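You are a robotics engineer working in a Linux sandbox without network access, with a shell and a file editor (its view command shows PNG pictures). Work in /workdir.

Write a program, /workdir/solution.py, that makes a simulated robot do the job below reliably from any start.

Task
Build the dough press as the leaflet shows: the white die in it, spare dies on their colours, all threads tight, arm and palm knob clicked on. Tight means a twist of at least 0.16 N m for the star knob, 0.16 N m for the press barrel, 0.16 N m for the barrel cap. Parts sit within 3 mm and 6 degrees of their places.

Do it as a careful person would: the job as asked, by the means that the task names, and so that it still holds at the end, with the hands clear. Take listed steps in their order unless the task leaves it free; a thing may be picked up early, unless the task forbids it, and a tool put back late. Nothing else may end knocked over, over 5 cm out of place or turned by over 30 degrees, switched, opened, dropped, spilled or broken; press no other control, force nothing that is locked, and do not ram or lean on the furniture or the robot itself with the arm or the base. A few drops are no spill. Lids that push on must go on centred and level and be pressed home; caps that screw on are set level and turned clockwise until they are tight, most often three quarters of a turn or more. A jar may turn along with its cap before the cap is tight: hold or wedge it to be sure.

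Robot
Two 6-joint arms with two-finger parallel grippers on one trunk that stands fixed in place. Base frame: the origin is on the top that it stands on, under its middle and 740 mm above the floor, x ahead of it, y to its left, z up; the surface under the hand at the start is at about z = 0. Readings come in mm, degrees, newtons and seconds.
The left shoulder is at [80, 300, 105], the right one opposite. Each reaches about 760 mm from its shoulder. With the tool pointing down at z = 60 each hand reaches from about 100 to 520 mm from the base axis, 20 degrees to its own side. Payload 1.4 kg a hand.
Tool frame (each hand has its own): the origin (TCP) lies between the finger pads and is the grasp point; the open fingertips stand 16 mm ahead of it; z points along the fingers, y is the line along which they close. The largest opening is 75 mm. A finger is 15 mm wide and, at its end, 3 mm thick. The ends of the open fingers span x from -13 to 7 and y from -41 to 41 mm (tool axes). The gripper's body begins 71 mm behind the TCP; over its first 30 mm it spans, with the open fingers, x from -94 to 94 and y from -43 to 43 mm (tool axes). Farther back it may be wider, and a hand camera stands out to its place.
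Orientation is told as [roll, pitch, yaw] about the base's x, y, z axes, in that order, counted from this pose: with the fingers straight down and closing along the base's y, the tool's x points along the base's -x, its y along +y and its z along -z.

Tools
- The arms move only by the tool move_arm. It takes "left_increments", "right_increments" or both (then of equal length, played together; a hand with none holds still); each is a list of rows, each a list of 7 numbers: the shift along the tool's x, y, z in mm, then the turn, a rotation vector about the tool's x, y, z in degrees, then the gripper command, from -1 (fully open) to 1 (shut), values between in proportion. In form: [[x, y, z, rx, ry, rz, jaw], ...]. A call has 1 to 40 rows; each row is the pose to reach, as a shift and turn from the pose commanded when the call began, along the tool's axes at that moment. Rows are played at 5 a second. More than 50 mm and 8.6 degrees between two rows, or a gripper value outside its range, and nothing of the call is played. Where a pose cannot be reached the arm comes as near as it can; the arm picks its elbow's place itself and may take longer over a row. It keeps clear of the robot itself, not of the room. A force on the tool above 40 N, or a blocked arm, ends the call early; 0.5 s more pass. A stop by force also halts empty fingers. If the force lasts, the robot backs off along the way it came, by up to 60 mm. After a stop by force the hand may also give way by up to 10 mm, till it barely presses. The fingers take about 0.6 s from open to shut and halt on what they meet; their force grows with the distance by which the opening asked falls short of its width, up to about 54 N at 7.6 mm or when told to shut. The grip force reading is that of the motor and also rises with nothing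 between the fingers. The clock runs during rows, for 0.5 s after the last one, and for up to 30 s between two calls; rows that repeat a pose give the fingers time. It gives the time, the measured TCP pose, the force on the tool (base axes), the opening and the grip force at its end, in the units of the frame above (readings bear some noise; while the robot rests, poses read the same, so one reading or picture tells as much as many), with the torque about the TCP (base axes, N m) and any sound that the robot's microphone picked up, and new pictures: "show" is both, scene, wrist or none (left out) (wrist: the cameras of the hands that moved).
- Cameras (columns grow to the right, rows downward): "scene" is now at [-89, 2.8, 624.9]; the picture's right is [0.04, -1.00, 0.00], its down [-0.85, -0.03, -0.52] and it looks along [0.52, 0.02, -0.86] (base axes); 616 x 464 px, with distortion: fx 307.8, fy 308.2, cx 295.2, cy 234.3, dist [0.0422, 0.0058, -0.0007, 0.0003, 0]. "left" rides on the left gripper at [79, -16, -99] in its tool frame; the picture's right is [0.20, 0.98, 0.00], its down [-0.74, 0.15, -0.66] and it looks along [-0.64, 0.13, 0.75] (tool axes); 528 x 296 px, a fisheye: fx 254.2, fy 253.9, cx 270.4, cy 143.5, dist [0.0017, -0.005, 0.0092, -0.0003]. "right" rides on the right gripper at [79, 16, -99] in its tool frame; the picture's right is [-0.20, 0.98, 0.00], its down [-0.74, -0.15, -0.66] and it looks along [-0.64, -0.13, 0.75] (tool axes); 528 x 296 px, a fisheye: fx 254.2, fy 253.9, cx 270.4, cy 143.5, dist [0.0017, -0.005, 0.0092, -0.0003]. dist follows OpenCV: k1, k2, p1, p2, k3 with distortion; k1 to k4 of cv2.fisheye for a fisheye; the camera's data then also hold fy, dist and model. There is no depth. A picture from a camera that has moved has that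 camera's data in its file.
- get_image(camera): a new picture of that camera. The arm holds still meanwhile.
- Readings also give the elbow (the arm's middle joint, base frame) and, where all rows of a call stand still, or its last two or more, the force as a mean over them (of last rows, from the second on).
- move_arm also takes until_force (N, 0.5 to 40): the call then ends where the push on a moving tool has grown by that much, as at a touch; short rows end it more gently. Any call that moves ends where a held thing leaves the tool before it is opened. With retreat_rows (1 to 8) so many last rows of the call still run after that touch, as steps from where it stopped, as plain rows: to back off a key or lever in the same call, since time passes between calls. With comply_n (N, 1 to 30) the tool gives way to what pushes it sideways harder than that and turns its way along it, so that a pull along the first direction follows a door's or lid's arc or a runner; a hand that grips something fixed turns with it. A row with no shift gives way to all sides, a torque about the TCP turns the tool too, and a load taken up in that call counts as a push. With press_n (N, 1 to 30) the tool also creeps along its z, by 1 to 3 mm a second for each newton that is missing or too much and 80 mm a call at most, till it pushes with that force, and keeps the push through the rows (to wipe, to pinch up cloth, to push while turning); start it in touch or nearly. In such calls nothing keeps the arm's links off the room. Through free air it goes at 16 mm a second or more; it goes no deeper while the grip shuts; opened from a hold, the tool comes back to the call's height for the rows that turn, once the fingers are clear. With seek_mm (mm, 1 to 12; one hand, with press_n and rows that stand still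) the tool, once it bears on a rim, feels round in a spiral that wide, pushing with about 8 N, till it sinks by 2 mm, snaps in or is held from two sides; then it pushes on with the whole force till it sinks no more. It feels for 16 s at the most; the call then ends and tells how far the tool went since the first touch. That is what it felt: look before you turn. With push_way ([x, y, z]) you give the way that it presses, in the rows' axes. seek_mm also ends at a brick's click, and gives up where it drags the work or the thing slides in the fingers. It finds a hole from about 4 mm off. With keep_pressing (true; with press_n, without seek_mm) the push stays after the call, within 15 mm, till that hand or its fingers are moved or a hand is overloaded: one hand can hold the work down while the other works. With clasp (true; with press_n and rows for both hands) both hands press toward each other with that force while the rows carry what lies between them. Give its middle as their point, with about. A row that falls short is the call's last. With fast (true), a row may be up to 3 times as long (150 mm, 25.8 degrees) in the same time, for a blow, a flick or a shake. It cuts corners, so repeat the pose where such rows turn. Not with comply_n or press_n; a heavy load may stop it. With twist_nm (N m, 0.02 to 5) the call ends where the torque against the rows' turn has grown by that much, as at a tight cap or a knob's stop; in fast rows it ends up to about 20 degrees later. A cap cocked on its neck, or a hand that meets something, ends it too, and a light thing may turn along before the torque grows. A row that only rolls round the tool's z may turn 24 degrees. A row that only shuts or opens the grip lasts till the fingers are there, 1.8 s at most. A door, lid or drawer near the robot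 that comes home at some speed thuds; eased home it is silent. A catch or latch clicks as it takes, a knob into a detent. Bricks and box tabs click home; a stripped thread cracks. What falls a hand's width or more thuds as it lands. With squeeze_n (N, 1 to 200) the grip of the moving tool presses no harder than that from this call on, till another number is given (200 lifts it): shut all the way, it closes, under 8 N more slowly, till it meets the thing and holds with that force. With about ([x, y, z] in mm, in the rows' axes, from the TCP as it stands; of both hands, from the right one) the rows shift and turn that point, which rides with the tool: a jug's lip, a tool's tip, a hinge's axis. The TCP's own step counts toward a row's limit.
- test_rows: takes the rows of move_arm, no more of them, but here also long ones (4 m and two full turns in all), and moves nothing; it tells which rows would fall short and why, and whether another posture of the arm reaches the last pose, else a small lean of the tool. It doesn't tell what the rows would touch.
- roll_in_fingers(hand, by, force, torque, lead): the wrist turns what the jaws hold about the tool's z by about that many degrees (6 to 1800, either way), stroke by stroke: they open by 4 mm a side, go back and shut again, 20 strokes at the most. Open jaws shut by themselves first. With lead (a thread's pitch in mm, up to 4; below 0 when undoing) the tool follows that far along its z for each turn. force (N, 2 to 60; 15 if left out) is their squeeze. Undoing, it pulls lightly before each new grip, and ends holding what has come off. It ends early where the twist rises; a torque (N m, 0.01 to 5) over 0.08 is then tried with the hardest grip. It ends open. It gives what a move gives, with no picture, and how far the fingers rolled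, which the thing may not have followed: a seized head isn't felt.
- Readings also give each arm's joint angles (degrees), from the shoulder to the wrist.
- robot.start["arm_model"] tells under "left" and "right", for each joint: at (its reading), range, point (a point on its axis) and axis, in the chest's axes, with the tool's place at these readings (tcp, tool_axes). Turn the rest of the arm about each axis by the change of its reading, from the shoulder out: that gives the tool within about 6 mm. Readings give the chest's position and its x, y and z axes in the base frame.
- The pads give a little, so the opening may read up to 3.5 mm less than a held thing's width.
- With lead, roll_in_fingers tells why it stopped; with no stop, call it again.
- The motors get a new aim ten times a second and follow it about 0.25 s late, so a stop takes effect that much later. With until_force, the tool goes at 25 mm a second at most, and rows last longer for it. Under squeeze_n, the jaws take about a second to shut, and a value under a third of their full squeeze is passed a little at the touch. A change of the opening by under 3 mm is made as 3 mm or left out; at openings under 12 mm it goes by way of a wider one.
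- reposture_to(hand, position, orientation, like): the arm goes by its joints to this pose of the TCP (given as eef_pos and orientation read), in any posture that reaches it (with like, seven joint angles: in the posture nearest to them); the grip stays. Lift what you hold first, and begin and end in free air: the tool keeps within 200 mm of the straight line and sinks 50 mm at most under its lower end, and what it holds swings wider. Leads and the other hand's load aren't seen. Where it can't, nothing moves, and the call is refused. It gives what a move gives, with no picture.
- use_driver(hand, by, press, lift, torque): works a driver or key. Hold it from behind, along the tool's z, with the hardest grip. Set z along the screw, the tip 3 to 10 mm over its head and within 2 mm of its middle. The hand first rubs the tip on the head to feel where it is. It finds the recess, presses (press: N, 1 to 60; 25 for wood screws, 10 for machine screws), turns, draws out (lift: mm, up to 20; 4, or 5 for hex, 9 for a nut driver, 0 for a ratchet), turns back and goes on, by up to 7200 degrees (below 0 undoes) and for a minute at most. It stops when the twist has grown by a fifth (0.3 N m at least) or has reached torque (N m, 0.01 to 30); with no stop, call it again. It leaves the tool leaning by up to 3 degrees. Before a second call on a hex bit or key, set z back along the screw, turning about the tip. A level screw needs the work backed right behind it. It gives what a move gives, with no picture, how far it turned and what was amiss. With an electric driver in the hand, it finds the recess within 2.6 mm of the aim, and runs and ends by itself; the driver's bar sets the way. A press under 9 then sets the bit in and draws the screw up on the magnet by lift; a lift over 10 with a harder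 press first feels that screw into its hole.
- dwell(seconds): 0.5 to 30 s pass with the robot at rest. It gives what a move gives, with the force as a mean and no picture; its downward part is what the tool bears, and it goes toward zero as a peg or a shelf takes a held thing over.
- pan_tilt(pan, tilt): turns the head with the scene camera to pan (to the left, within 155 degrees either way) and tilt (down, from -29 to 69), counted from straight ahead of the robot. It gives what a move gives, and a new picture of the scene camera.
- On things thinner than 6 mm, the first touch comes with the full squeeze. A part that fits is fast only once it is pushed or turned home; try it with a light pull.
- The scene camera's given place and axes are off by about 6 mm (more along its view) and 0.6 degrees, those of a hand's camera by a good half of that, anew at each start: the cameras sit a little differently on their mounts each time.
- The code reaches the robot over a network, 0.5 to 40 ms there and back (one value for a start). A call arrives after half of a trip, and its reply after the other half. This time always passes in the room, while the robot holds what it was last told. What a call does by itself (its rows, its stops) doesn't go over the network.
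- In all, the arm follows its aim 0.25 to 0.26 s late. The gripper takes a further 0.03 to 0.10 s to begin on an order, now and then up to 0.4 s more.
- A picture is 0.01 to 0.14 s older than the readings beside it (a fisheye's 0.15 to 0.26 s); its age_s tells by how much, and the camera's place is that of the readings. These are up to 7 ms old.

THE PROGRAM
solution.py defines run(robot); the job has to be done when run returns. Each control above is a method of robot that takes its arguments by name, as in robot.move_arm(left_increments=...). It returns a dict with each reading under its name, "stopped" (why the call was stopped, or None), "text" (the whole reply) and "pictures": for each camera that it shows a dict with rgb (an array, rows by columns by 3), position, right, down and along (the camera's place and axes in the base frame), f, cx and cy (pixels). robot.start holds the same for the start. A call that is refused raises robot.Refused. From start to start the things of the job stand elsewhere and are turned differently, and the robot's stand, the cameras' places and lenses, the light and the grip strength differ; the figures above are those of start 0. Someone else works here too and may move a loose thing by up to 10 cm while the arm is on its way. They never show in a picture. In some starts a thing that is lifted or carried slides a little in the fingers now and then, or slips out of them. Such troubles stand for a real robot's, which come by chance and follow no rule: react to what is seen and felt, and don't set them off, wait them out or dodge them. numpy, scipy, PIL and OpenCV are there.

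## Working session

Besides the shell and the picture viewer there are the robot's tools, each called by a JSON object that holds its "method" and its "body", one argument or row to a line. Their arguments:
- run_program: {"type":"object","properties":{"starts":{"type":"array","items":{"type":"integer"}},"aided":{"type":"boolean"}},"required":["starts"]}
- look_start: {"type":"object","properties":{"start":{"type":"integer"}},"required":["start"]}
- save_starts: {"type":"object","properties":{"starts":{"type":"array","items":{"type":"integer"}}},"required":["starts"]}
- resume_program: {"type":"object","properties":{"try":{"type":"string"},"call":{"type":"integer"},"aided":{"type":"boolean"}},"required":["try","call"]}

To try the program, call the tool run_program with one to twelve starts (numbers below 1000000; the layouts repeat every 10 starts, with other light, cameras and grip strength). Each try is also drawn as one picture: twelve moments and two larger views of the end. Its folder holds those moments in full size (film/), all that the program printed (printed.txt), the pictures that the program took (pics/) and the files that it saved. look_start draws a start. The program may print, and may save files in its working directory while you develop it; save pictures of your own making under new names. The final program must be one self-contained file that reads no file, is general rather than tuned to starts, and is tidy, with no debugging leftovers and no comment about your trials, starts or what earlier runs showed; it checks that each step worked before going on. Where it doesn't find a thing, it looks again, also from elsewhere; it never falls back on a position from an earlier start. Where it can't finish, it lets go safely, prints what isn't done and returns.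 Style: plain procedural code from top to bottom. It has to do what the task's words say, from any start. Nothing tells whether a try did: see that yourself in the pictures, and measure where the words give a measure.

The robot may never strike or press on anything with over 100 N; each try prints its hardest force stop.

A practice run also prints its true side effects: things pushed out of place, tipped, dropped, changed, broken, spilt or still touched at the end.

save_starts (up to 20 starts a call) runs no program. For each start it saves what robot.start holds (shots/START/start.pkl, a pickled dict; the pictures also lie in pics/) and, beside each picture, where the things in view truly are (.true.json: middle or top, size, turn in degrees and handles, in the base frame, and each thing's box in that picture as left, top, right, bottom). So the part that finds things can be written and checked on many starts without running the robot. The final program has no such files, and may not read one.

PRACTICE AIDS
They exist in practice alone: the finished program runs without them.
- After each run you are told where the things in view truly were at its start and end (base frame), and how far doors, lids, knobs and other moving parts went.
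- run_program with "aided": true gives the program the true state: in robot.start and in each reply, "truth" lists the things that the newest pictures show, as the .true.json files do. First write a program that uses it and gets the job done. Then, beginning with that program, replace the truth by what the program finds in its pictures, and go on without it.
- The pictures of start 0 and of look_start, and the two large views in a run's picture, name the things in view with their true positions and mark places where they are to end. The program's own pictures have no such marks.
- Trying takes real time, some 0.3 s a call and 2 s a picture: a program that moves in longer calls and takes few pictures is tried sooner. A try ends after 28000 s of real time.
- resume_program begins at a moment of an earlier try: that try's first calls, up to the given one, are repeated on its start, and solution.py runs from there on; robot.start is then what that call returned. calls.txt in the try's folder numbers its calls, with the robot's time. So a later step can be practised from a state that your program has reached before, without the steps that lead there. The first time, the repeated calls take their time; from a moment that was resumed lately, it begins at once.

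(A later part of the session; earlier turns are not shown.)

View /tmp/m.png

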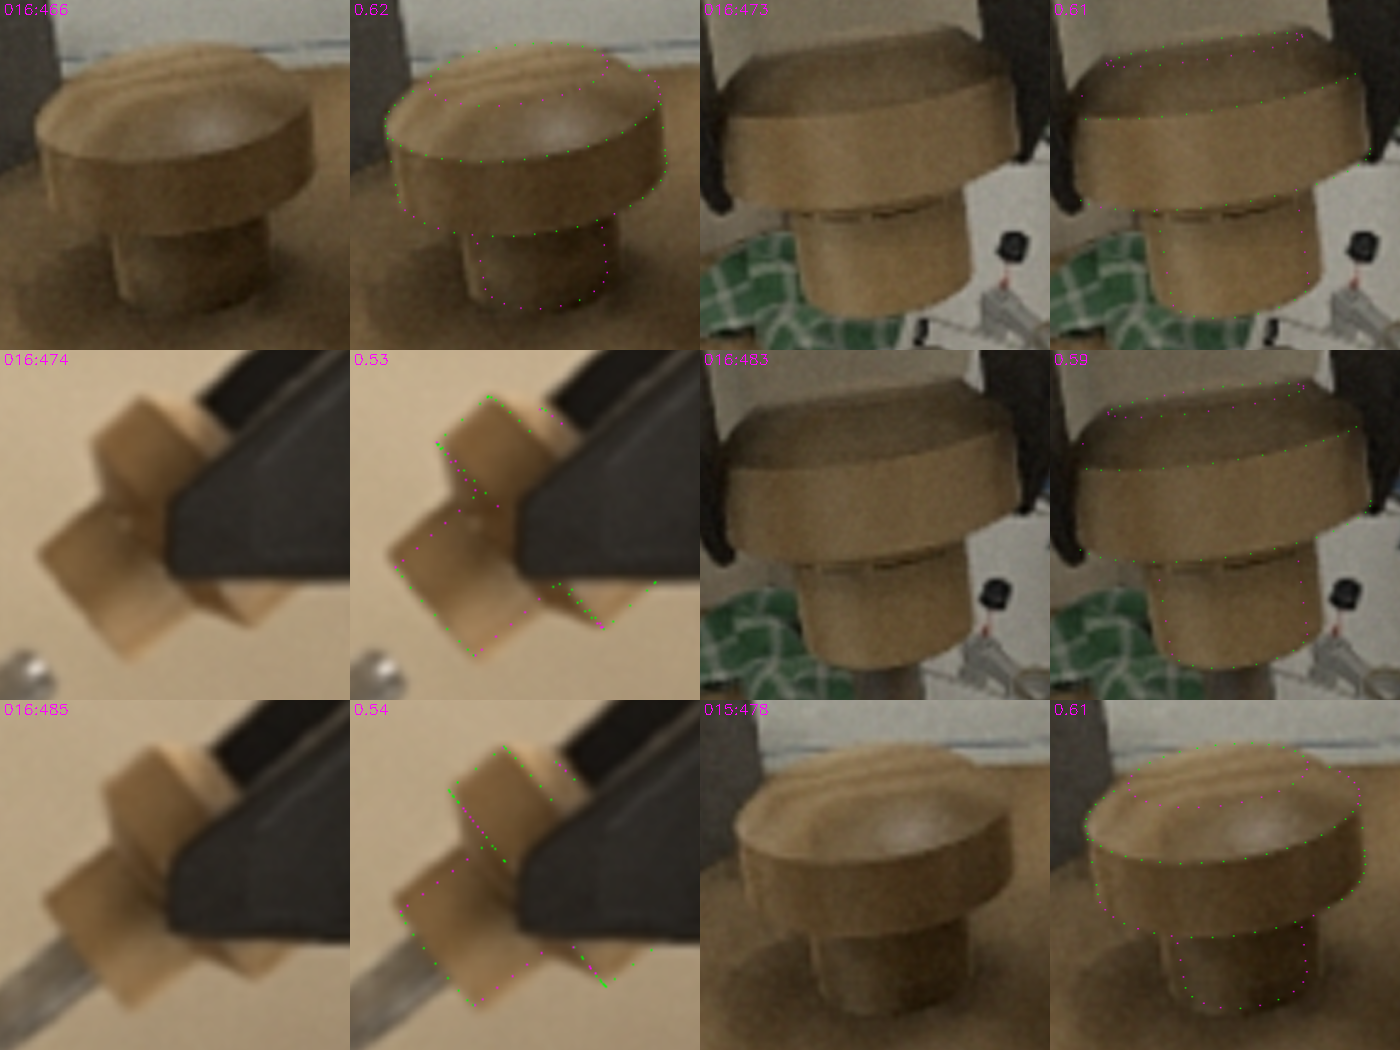

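```bash
cd /workdir; wc -l src/* dev/*.py; ls runs
```

```text
   129 src/10_geometry.py
   159 src/20_shapes.py
   171 src/30_vision.py
   150 src/40_belief.py
    71 src/45_look.py
   103 src/50_room.py
   136 src/55_motion.py
   143 src/60_plan.py
   214 src/70_handle.py
    23 dev/an3.py
    31 dev/an4.py
   115 dev/base.py
    10 dev/build.py
     6 dev/crop.py
    14 dev/data.py
    17 dev/e1.py
    19 dev/e2.py
    41 dev/e3.py
    57 dev/e4.py
    55 dev/geo1.py
    17 dev/geo2.py
    51 dev/geo3.py
    13 dev/geo4.py
    43 dev/geo5.py
   111 dev/hooks.py
    34 dev/lib.py
    19 dev/mont.py
    16 dev/parts.py
    33 dev/sim.py
    20 dev/t1.py
    13 dev/t10.py
     7 dev/t11.py
    14 dev/t2.py
    15 dev/t3.py
    18 dev/t4.py
    10 dev/t5.py
    12 dev/t6.py
    17 dev/t7.py
    27 dev/t8.py
    16 dev/t9.py
   240 dev/vis.py
    31 dev/x1.py
    36 dev/x2.py
    32 dev/x3.py
    22 dev/x4.py
     8 dev/zoom.py
  2539 total
002_start1
003_start3
004_start3
005_start15
005_start3
006_start20
007_start21
007_start22
007_start23
007_start24
007_start25
008_start26
008_start27
008_start28
008_start29
009_start10
010_start10
010_start11
010_start13
010_start17
011_start11
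012_start11
013_start11
014_start11
015_start11
016_start11
```

```bash
cd /workdir; cat src/10_geometry.py src/20_shapes.py src/30_vision.py
```

```text
"""Builds the dough press: the left hand assembles, the right hand passes parts over.

Lengths are in mm, angles in degrees, poses are 4 x 4 matrices in the base frame.
"""
import itertools

import cv2
import numpy as np
from numpy.linalg import inv, norm
from scipy.spatial import ConvexHull
from scipy.spatial.transform import Rotation

JOB = {}


# ---------------------------------------------------------------- poses

def shift(x=0.0, y=0.0, z=0.0):
    x, y, z = np.broadcast_arrays(x, y, z)
    T = np.tile(np.eye(4), x.shape + (1, 1))
    T[..., 0, 3], T[..., 1, 3], T[..., 2, 3] = x, y, z
    return T


def turn(axis, degrees):
    i = ('xyz'.index(axis) + 1) % 3
    j = (i + 1) % 3
    a = np.radians(degrees)
    T = np.tile(np.eye(4), np.shape(a) + (1, 1))
    T[..., i, i] = T[..., j, j] = np.cos(a)
    T[..., j, i], T[..., i, j] = np.sin(a), -np.sin(a)
    return T


def apply(T, points):
    return points @ np.swapaxes(T[..., :3, :3], -1, -2) + T[..., None, :3, 3]


def unit(v):
    return v / np.maximum(norm(v, axis=-1, keepdims=True), 1e-9)


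def angle(y, x):
    return np.degrees(np.arctan2(y, x))


def twist(v):
    """The pose given by a shift and a rotation vector."""
    v = np.asarray(v, float)
    T = shift(v[..., 0], v[..., 1], v[..., 2])
    T[..., :3, :3] = Rotation.from_rotvec(v[..., 3:], degrees=True).as_matrix()
    return T


def untwist(T):
    return np.concatenate([T[..., :3, 3], Rotation.from_matrix(T[..., :3, :3]).as_rotvec(degrees=True)], -1)


def adjoint(T):
    """Carries a small twist in the frame T over to the frame that T is given in."""
    A = np.zeros((6, 6))
    A[:3, :3] = A[3:, 3:] = T[:3, :3]
    A[:3, 3:] = np.radians(np.cross(T[:3, 3], T[:3, :3].T).T)
    return A


def spread(mm, degrees):
    return np.diag(np.r_[np.broadcast_to(mm, 3), np.broadcast_to(degrees, 3)] ** 2.0)


def lean(T):
    """The angle between a pose's z axis and the vertical."""
    return angle(np.hypot(T[..., 0, 2], T[..., 1, 2]), T[..., 2, 2])


DOWN = np.diag([-1.0, 1.0, -1.0, 1.0])


# ---------------------------------------------------------------- arm kinematics

SIDE = {'left': 1.0, 'right': -1.0}
SHOULDER, UPPER_ARM, FOREARM, FOREARM_RISE, WRIST, PALM, FINGER_OFFSET = 20.0, 264.0, 245.0, 60.0, 74.0, 166.1, 44.3
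LOWEST = np.array([-95.0, -60.0, 26.0, -80.0, 15.0, -112.0])
HIGHEST = np.array([125.0, 105.0, 165.0, 83.0, 165.0, 112.0])


def link_frames(hand, q):
    """The frames of the six joints and of the tool."""
    s, q = SIDE[hand], np.asarray(q, float)
    steps = (shift(60, 300 * s, 105) @ turn('z', -s * q[..., 0]), shift(SHOULDER) @ turn('y', q[..., 1]),
             shift(z=UPPER_ARM) @ turn('y', q[..., 2]), shift(-FOREARM_RISE, 0, FOREARM) @ turn('y', q[..., 3]),
             shift(z=WRIST) @ turn('x', s * (90 - q[..., 4])), turn('z', -s * q[..., 5]), shift(FINGER_OFFSET, 0, PALM))
    return list(itertools.accumulate(steps, np.matmul))


def forward(hand, q):
    return link_frames(hand, q)[-1]


def inverse(hand, T):
    """Joint angles for tool poses; the elbow comes out straight where a pose is too far."""
    s = SIDE[hand]
    T = shift(-60, -300 * s, -105) @ T @ shift(-FINGER_OFFSET, 0, -PALM)
    swing = angle(T[..., 1, 3], T[..., 0, 3])
    T = shift(-SHOULDER) @ turn('z', -swing) @ T
    pitch = angle(T[..., 0, 2], T[..., 2, 2]) % 360
    aside = -np.degrees(np.arcsin(np.clip(T[..., 1, 2], -1, 1)))
    rest = turn('x', -aside) @ turn('y', -pitch) @ T
    x = T[..., 0, 3] - WRIST * np.sin(np.radians(pitch))
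    z = T[..., 2, 3] - WRIST * np.cos(np.radians(pitch))
    length = np.hypot(FOREARM, FOREARM_RISE)
    bend = np.arccos(np.clip((x * x + z * z - UPPER_ARM ** 2 - length ** 2) / (2 * UPPER_ARM * length), -1, 1))
    upper = angle(x, z) - angle(length * np.sin(bend), UPPER_ARM + length * np.cos(bend))
    elbow = np.degrees(bend) + angle(FOREARM_RISE, FOREARM)
    return np.stack([-s * swing, upper, elbow, pitch - upper - elbow, 90 - s * aside,
                     -s * angle(rest[..., 1, 0], rest[..., 0, 0])], -1)


def joint_twists(hand, q):
    """The tool's twist in the base frame per degree of each joint, and each joint's lever to the hand's weight."""
    frames = link_frames(hand, q)
    s = SIDE[hand]
    axes = np.array([F[:3, k] * sign for F, k, sign in zip(frames, (2, 1, 1, 1, 0, 2), (-s, 1, 1, 1, -s, -s))])
    points = np.array([F[:3, 3] for F in frames[:6]])
    weight = apply(frames[-1], np.array([[-20.0, 0, -85]]))
    levers = (axes * np.cross(weight - points, [0, 0, -0.001])).sum(1)
    return np.c_[np.radians(np.cross(points, axes)), axes].T, levers


# ---------------------------------------------------------------- shapes
# A shape has edges (point, direction, radius of rounding, weight) to match with pictures, and convex solids
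# (sign, planes, cylinder) that hide things and are in the way.

def ring(r, z, x=0.0, y=0.0, weight=1.0, rounding=0.0):
    a = np.linspace(0, 2 * np.pi, int(max(12, 2.2 * r)), endpoint=False)
    c, s, o = np.cos(a), np.sin(a), np.zeros_like(a)
    r, z = r - abs(rounding), z - rounding
    return np.vstack([np.c_[x + r * c, y + r * s, z + o, -s, c, o, o + k, o + weight] for k in {rounding, -rounding}])


def line(p, q, weight=1.0, radius=0.0, gap=3.0):
    p, q = np.array(p, float), np.array(q, float)
    n = int(max(2, norm(q - p) / gap))
    along = (np.arange(n)[:, None] + 0.5) / n
    return np.c_[p + along * (q - p), np.tile(unit(q - p), (n, 1)), np.full(n, radius), np.full(n, weight)]


def flanks(r, z0, z1, x=0.0, y=0.0, weight=1.0):
    return np.vstack([line((x, y, z0), (x, y, z1), weight, k) for k in (r, -r)])


def corners(a, b, x=0.0, y=0.0):
    return [(x + a, y + b), (x - a, y + b), (x - a, y - b), (x + a, y - b)]


def outline(points, z, weight=1.0, gap=3.0):
    return np.vstack([line((*points[k - 1], z), (*points[k], z), weight, gap=gap) for k in range(len(points))])


def uprights(points, z0, z1, weight=1.0):
    return np.vstack([line((*p, z0), (*p, z1), weight) for p in points])


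def drum(r, z0, z1, x=0.0, y=0.0, sign=1):
    return sign, np.array([[0, 0, 1, -z1], [0, 0, -1, z0]], float), (x, y, r)


def hull(points, sign=1):
    return sign, np.unique(ConvexHull(points).equations.round(6), axis=0), None


def prism(points, z0, z1, sign=1):
    return hull([(*p, z) for p in points for z in (z0, z1)], sign)


def shape(edges, solids):
    edges = np.vstack(edges)
    middle = (edges[:, :3].min(0) + edges[:, :3].max(0)) / 2
    size = (norm(edges[:, :3] - middle, axis=1) + abs(edges[:, 6])).max()
    return {'edges': edges, 'solids': solids, 'middle': middle, 'size': size, 'hides itself': True}


def distance(solids, points):
    """How far points lie outside the solids; below 0 inside."""
    out = np.full(points.shape[:-1], np.inf)
    for sign, planes, cylinder in solids:
        d = (points @ planes[:, :3].T + planes[:, 3]).max(-1)
        if cylinder:
            d = np.maximum(d, np.hypot(points[..., 0] - cylinder[0], points[..., 1] - cylinder[1]) - cylinder[2])
        out = np.minimum(out, d) if sign > 0 else np.maximum(out, -d)
    return out


def blocked(solids, points, eye, grown):
    """Which points the solids, grown by so much, hide from the eye."""
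    way = unit(eye - points)
    probes = []
    for sign, planes, cylinder in solids:
        if sign < 0:
            continue
        slope = way @ planes[:, :3].T + 1e-9
        t = -(points @ planes[:, :3].T + planes[:, 3] - grown) / slope
        near, far = np.where(slope < 0, t, 0.6).max(1), np.where(slope > 0, t, np.inf).min(1)
        if cylinder:
            p, d = points[:, :2] - cylinder[:2], way[:, :2]
            a, b = (d * d).sum(1) + 1e-9, (p * d).sum(1)
            root = np.sqrt(np.maximum(b * b - a * ((p * p).sum(1) - (cylinder[2] + grown) ** 2), 0))
            near, far = np.maximum(near, (-b - root) / a), np.minimum(far, (root - b) / a)
        probes += [np.maximum(near, 0.6) + 0.1, far - 0.1]
    t = np.clip(np.stack(probes, 1), 0.6, norm(eye - points, axis=1, keepdims=True))
    return (distance(solids, points[:, None] + t[..., None] * way[:, None]) < grown).any(1)


POCKETS = {'red die': -99.0, 'yellow die': -33.0, 'green die': 33.0, 'blue die': 99.0}
POCKET_ROW, POST, PRESS_AXIS, PIN_BLOCK = -42.0, (-60.0, 36.0), (30.0, 36.0), (112.0, 45.0)
PLATE_TOP, POCKET_FLOOR, POST_TOP, TENON_TOP, STUD_TOP, BLOCK_TOP = 16.0, 12.0, 93.5, 105.3, 120.0, 38.0


def stand_shape():
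    edges = [outline(corners(134, 74), PLATE_TOP, 0.7, 5), ring(27.1, PLATE_TOP, *PRESS_AXIS),
             ring(2.3, BLOCK_TOP, *PIN_BLOCK), flanks(3.75, TENON_TOP, STUD_TOP - 2, *POST)]
    solids = [prism(corners(134, 74), 0, PLATE_TOP), drum(27.1, POCKET_FLOOR, 30, *PRESS_AXIS, -1)]
    for x in POCKETS.values():
        edges += [ring(16.8, 12.1, x, POCKET_ROW, 2), ring(23.85, PLATE_TOP, x, POCKET_ROW)]
        solids.append(drum(23.85, POCKET_FLOOR, 30, x, POCKET_ROW, -1))
    for place, half, z0, z1 in ((POST, 11.5, PLATE_TOP, POST_TOP), (POST, 6.85, POST_TOP, TENON_TOP),
                                (PIN_BLOCK, 8.85, PLATE_TOP, BLOCK_TOP)):
        square = corners(half, half, *place)
        edges += [uprights(square, z0, z1), outline(square, z1), outline(square, z0, 0.5)]
        solids.append(prism(square, 0, z1))
    return shape(edges, solids + [drum(3.75, 0, STUD_TOP, *POST)])


def arm_shape():
    block, bar = corners(15.8, 15.8), corners(21.5, 10.8, 37.3)
    edges = [ring(26.8, 19.7, 90), ring(23.4, 19.7, 90), ring(26.8, 11.5, 90), ring(33, 11.5, 90), ring(33, 0, 90, 0, 0.5),
             ring(18.7, 14.8, 90), ring(23.4, 14.8, 90, 0, 0.5), ring(18.7, 0, 90, 0, 0.5), outline(block, 11.5, 1.5),
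             outline(block, 0, 0.7), uprights(block, 0, 11.5, 0.5), outline(corners(7.35, 7.35), 11.5, 2, 2.5)]
    edges += [line((15.8, y, z), (59, y, z), weight) for y in (10.8, -10.8) for z, weight in ((11.3, 1.5), (0.5, 0.7))]
    solids = [drum(33, 0, 11.5, 90), drum(26.8, 0, 19.7, 90), prism(block, 0, 11.5), prism(bar, 0.5, 11.3),
              drum(23.4, 14.8, 30, 90, 0, -1), drum(18.7, -1, 30, 90, 0, -1), prism(corners(7.35, 7.35), -1, 30, -1)]
    return shape(edges, solids)


def hand_shape(opening):
    edges, solids = [], [prism(corners(52, 94, -42), -130, -66)]
    for s in (1, -1):
        tip = [(x, y, 15.1) for x in (6.7, -5.9) for y in (0, 2.7)]
        knee = [(7.4, 7.1, -12.6), (9.3, 0, -12.6), (-26.1, 0, -12.6), (-26.1, 5, -12.6)]
        root = [(9, 30, -50), (14.5, 30, -70), (14.5, 0, -70), (-70, 0, -70), (-70, 20, -70)]
        slider = [(x, y, z) for x in (16, -60) for y in (-30, 30) for z in (-60, -70)]
        ends = [(-5.9, 0, 15), (-34.4, 0, -24), (6.7, 2.7, 15.1), (7.4, 7.1, -12.6), (7.4, 18.6, -40), (6.7, 0, 15.1)]
        tip, knee, root, slider, ends = ((np.array(p) + (0, opening / 2, 0)) * (1, s, 1) for p in (tip, knee, root, slider, ends))
        solids += [hull(np.r_[tip, knee]), hull(np.r_[knee, root]), hull(slider)]
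        edges += [line(ends[a], ends[b], gap=2.5) for a, b in ((0, 1), (2, 3), (3, 4), (5, 0), (5, 2))]
    return {**shape(edges, solids), 'size': 400.0, 'hides itself': False}


def leaflet_shape():
    sheet = [(-96, -210, 0), (-96, 210, 0), (38, 210, 265), (38, -210, 265)]
    return shape([line(sheet[k - 1], sheet[k], gap=8) for k in range(4)], [hull(sheet + [(97, -210, 0), (97, 210, 0)])])


HEXAGON = [(18.4 * np.cos(a), 18.4 * np.sin(a)) for a in np.radians(np.arange(0, 360, 60))]
DIE = shape([ring(23, 12, rounding=2), ring(23, 0, weight=0.6, rounding=-2), flanks(23, 2, 10)], [drum(23, 0.6, 11.4)])
BOARD = shape([outline(corners(125, 125), 8, gap=6)], [prism(corners(125, 125), 0, 8)])
SHAPES = {
    'stand': stand_shape(), 'leaflet': leaflet_shape(), 'left board': BOARD, 'right board': BOARD,
    'red die': DIE, 'yellow die': DIE, 'green die': DIE, 'blue die': DIE, 'white die': DIE,
    'cleaning pin': shape([ring(6.5, 61), ring(6.5, 21.5), flanks(6.5, 21.5, 61), flanks(1.5, 0, 21, weight=0.4)],
                          [drum(6.5, 21.5, 61), drum(1.5, 0, 22)]),
    'drip cup': shape([ring(26, 33), ring(23.9, 33), ring(26, 1, weight=0.5), ring(23.9, 3, weight=0.4), flanks(26, 1, 33)],
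                      [drum(26, 0, 33), drum(23.9, 3, 40, sign=-1)]),
    'press arm': arm_shape(),
    'star knob': shape([outline(HEXAGON, 19, gap=2.5), outline(HEXAGON, 0, 0.7, 2.5), uprights(HEXAGON, 0, 19, 0.4), ring(3.9, 19)],
                       [prism(HEXAGON, 0, 19)]),
    'barrel': shape([ring(30, 0), ring(27.9, 0, weight=0.5), ring(30, 12), flanks(30, 0, 12), flanks(26.5, 12, 85),
                     ring(26.5, 85), ring(24.3, 85, weight=0.7)],
                    [drum(30, 0, 12), drum(26.5, 1, 85), drum(24.3, -1, 90, sign=-1), drum(27.9, -1, 8, sign=-1)]),
    'plunger': shape([ring(23, 10), ring(23, 0, weight=0.5), flanks(23, 0, 10), flanks(4.9, 10, 115), ring(4.9, 115), ring(4.9, 10)],
                     [drum(23, 0, 10), drum(4.9, 0, 115)]),
    'barrel cap': shape([ring(30.2, 16), ring(5.45, 16), ring(30.2, 0, weight=0.6), flanks(30.2, 0, 16)],
                        [drum(30, 0, 16), drum(5.45, -1, 20, sign=-1)]),
    'palm knob': shape([ring(20, 18), ring(20, 29), flanks(20, 18, 29), ring(13, 34, weight=0.4), ring(9.5, 0), flanks(9.5, 0, 18)],
                       [drum(20, 18, 29), drum(16.5, 18, 31.5), drum(13, 18, 34), drum(9.5, 0, 18)]),
}


# ---------------------------------------------------------------- matching shapes with pictures
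# Here a pose T is that of a shape in the camera's frame, and its uncertainty that of a twist in the shape's own frame.

def project(picture, points):
    k = picture['dist']
    if picture['model'] == 'fisheye':
        r = np.maximum(np.hypot(points[..., 0], points[..., 1]), 1e-9)
        a = np.arctan2(r, points[..., 2])
        scale = a * (1 + a ** 2 * (k[0] + a ** 2 * (k[1] + a ** 2 * (k[2] + a ** 2 * k[3])))) / r
        x, y = points[..., 0] * scale, points[..., 1] * scale
    else:
        depth = np.maximum(points[..., 2], 1e-3)
        x, y = points[..., 0] / depth, points[..., 1] / depth
        r = np.minimum(x * x + y * y, 9.0)
        scale = 1 + r * (k[0] + r * (k[1] + r * k[4]))
        x, y = x * scale + 2 * k[2] * x * y + k[3] * (r + 2 * x * x), y * scale + 2 * k[3] * x * y + k[2] * (r + 2 * y * y)
    return np.stack([picture['f'] * x + picture['cx'], picture['fy'] * y + picture['cy']], -1)


def in_frame(picture, pixels):
    height, width = picture['rgb'].shape[:2]
    inside = ((pixels > 4) & (pixels < (width - 5, height - 5))).all(-1)
    if picture['model'] == 'fisheye':
        inside &= norm(pixels - (picture['cx'], picture['cy']), axis=-1) < 1.03 * picture['f']
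    return inside


def edge_points(form, T):
    """The shape's edge points, those on roundings moved to the outline as the camera sees it."""
    points, ways, radius = form['edges'][:, :3], form['edges'][:, 3:6], form['edges'][:, 6:7]
    sight = inv(T)[:3, 3] - points
    sight -= ways * (sight * ways).sum(1, keepdims=True)
    c = np.clip(radius / (norm(sight, axis=1, keepdims=True) + 1e-9), -1, 1)
    return points + radius * (unit(sight) * c + np.cross(ways, unit(sight)) * np.sqrt(1 - c * c))


def unhidden(points, others):
    """Which points (in the camera's frame) none of the other shapes hides."""
    free = np.ones(len(points), bool)
    for form, T, grown in others:
        middle = apply(T, form['middle'][None])[0]
        near = np.flatnonzero(free & (norm(np.cross(unit(points), middle), axis=1) < form['size'] + grown))
        if len(near):
            free[near] = ~blocked(form['solids'], apply(inv(T), points[near]), inv(T)[:3, 3], grown)
    return free


def shaded(eye, points, centres, radii):
    """Which points the balls hide from the eye."""
    way, off = (points - eye)[..., None, :], centres - eye[..., None, :]
    along = np.clip((off * way).sum(-1) / (way * way).sum(-1), 0, 1)
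    return (norm(along[..., None] * way - off, axis=-1) < radii).any(-1)


def visible(picture, form, T, others):
    points = apply(T, edge_points(form, T))
    index = np.flatnonzero(in_frame(picture, project(picture, points)) & (points[:, 2] > 10))
    index = index[~shaded(np.zeros(3), points[index], *picture['arms'])]
    return index[unhidden(points[index], [(form, T, -0.15)] * form['hides itself'] + others)]


def edge_normals(picture, form, T, index):
    points = edge_points(form, T)[index]
    pixels = project(picture, apply(T, points))
    way = unit(project(picture, apply(T, points + 0.2 * form['edges'][index, 3:6])) - pixels)
    return points, pixels, np.c_[-way[:, 1], way[:, 0]]


def prepare(picture):
    """Adds to a picture its brightness and colour channels and the strength of its edges in eight directions."""
    smooth = cv2.GaussianBlur(picture['rgb'].astype(np.float32), (0, 0), 0.6)
    channels = smooth @ np.array([[0.33, 0.34, 0.33], [1, -1, 0], [0.5, 0.5, -1]], np.float32).T
    level = cv2.GaussianBlur(channels[..., 0], (0, 0), 2.5) + 25
    gx, gy = (cv2.Sobel(channels, -1, k, 1 - k, scale=1 / 8) / level[..., None] for k in (1, 0))
    even, odd = (gx * gx - gy * gy).sum(-1), 2 * (gx * gy).sum(-1)
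    power = np.hypot(even, odd) + 1e-9
    ridges = [power / (power + FAINT ** 2) * (0.5 + 0.5 * (even * np.cos(a) + odd * np.sin(a)) / power) ** 4
              for a in np.arange(8, dtype=np.float32) * np.pi / 4]
    return {**picture, 'smooth': smooth, 'channels': channels, 'level': level, 'ridges': {0: np.array(ridges)}}


def ridge_maps(picture, width):
    if width not in picture['ridges']:
        disc = cv2.getStructuringElement(cv2.MORPH_ELLIPSE, (int(width) | 1,) * 2)
        maps = np.array([cv2.GaussianBlur(cv2.dilate(m, disc), (0, 0), 0.7 * width) for m in picture['ridges'][0]])
        picture['ridges'][width] = maps - 0.6 * maps.mean(0)
    return picture['ridges'][width]


def search(picture, form, T, cov, others, count):
    """The poses around T whose edges fall best on the picture's, by random search from coarse to fine."""
    index = visible(picture, form, T, others)
    if len(index) < 12:
        return []
    index = index[::max(1, len(index) // 90)]
    points, pixels, normals = edge_normals(picture, form, T, index)
    facing = np.round(angle(normals[:, 1], normals[:, 0]) / 22.5).astype(int) % 8
    weights = form['edges'][index, 7] / form['edges'][index, 7].sum()
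    root = np.linalg.cholesky(cov + 1e-8 * np.eye(6))
    random = np.random.default_rng(0)

    def seen_at(draws):
        return project(picture, apply(T @ twist(draws @ root.T), points))

    def merit(draws, width):
        at = np.clip(np.round(seen_at(draws)), 0, np.array(picture['level'].shape[::-1]) - 1).astype(int)
        return ridge_maps(picture, width)[facing, at[..., 1], at[..., 0]] @ weights - 0.002 * (draws ** 2).sum(1)

    draws = random.normal(size=(count, 6))
    wander = np.sqrt(((seen_at(draws[:40]) - pixels) ** 2).sum(-1).mean()) + 1e-6
    widths = [w for w in (6, 4, 2.5, 1.5, 1) if w <= max(1.5, wander / 2.5)]
    draws = draws[np.argsort(-merit(draws, widths[0]))[:12]]
    for width in widths:
        for _ in range(3):
            steps = random.normal(size=(len(draws), 20, 6)) * random.uniform(0.3, 1.3, (len(draws), 20, 1))
            steps[:, 0] = 0
            tries = draws[:, None] + steps * min(0.7, 1.3 * width / wander)
            merits = merit(tries.reshape(-1, 6), width).reshape(len(draws), -1)
            draws = tries[np.arange(len(draws)), merits.argmax(1)]
        draws = draws[np.argsort(-merits.max(1))[:max(3, len(draws) * 2 // 3)]]
    return list(T @ twist(draws[:2] @ root.T))


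FAINT = 0.04
ACROSS = np.arange(-6, 6.01, 0.5)


def nearest_edges(picture, pixels, normals, reach):
    """For each pixel, how far along its normal the picture has an edge, and how clear that is."""
    profiles = 0
    for k in (-1, 0, 1):
        at = (pixels + k * normals[:, ::-1] * (1, -1))[:, None] + normals[:, None] * ACROSS[:, None]
        profiles += cv2.remap(picture['channels'], at.astype(np.float32), None, cv2.INTER_CUBIC, borderMode=cv2.BORDER_REPLICATE)
    level = cv2.remap(picture['level'], pixels[:, None].astype(np.float32), None, cv2.INTER_LINEAR, borderMode=cv2.BORDER_REPLICATE)
    slope = norm(profiles[:, 2:] - profiles[:, :-2], axis=-1) / (3 * level)
    before, here, after = slope[:, :-2], slope[:, 1:-1], slope[:, 2:]
    peak = (here >= before) & (here > after)
    offset = ACROSS[2:-2] + 0.25 * peak * (before - after) / np.minimum(before - 2 * here + after, -1e-6)
    clear = peak * here ** 2 / (here ** 2 + FAINT ** 2)
    best = np.arange(len(pixels)), (clear * np.sqrt(here) * np.exp(-0.5 * (offset / reach) ** 2)).argmax(1)
    return offset[best], clear[best]


def refine(picture, form, T, expected, cov, others):
    """Draws the shape's edges on to the picture's; gives the pose, how well it matches and what it tells."""
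    prior = inv(cov + 1e-8 * np.eye(6))
    for k, reach in enumerate((2.5, 2.0, 1.5, 1.2, 1.0, 0.8, 0.8)):
        if k in (0, 3):
            index = visible(picture, form, T, others)
            if len(index) < 12:
                return None
        points, pixels, normals = edge_normals(picture, form, T, index)
        offset, clear = nearest_edges(picture, pixels, normals, reach)
        slopes = np.stack([((project(picture, apply(T, points + 0.01 * e)) - pixels) * normals).sum(1) * 100 for e in np.eye(3)], 1)
        slopes = np.c_[slopes, np.radians(np.cross(points, slopes))]
        weights = form['edges'][index, 7]
        trusted = slopes.T * (weights * clear / (1 + (offset / (0.7 * reach)) ** 2) ** 2 / 0.5)
        information, pull = trusted @ slopes, trusted @ offset
        away = untwist(inv(expected) @ T)
        step = np.linalg.solve(information + prior, pull - prior @ away)
        T = T @ twist(step)
    hits = clear * np.exp(-0.5 * (offset / 0.8) ** 2)
    return {'pose': T, 'information': information, 'pull': pull - information @ step, 'match': hits @ weights / weights.sum(),
            'amount': weights.sum(), 'strain': away @ prior @ away, 'pixels': pixels, 'hits': hits}


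def fit(picture, form, T, cov, others, count=800):
    fits = [refine(picture, form, start, T, cov, others) for start in search(picture, form, T, cov, others, count) + [T]]
    return max(filter(None, fits), key=lambda f: f['match'] * f['amount'] ** 0.3 * (1 - 0.004 * f['strain']), default=None)
```

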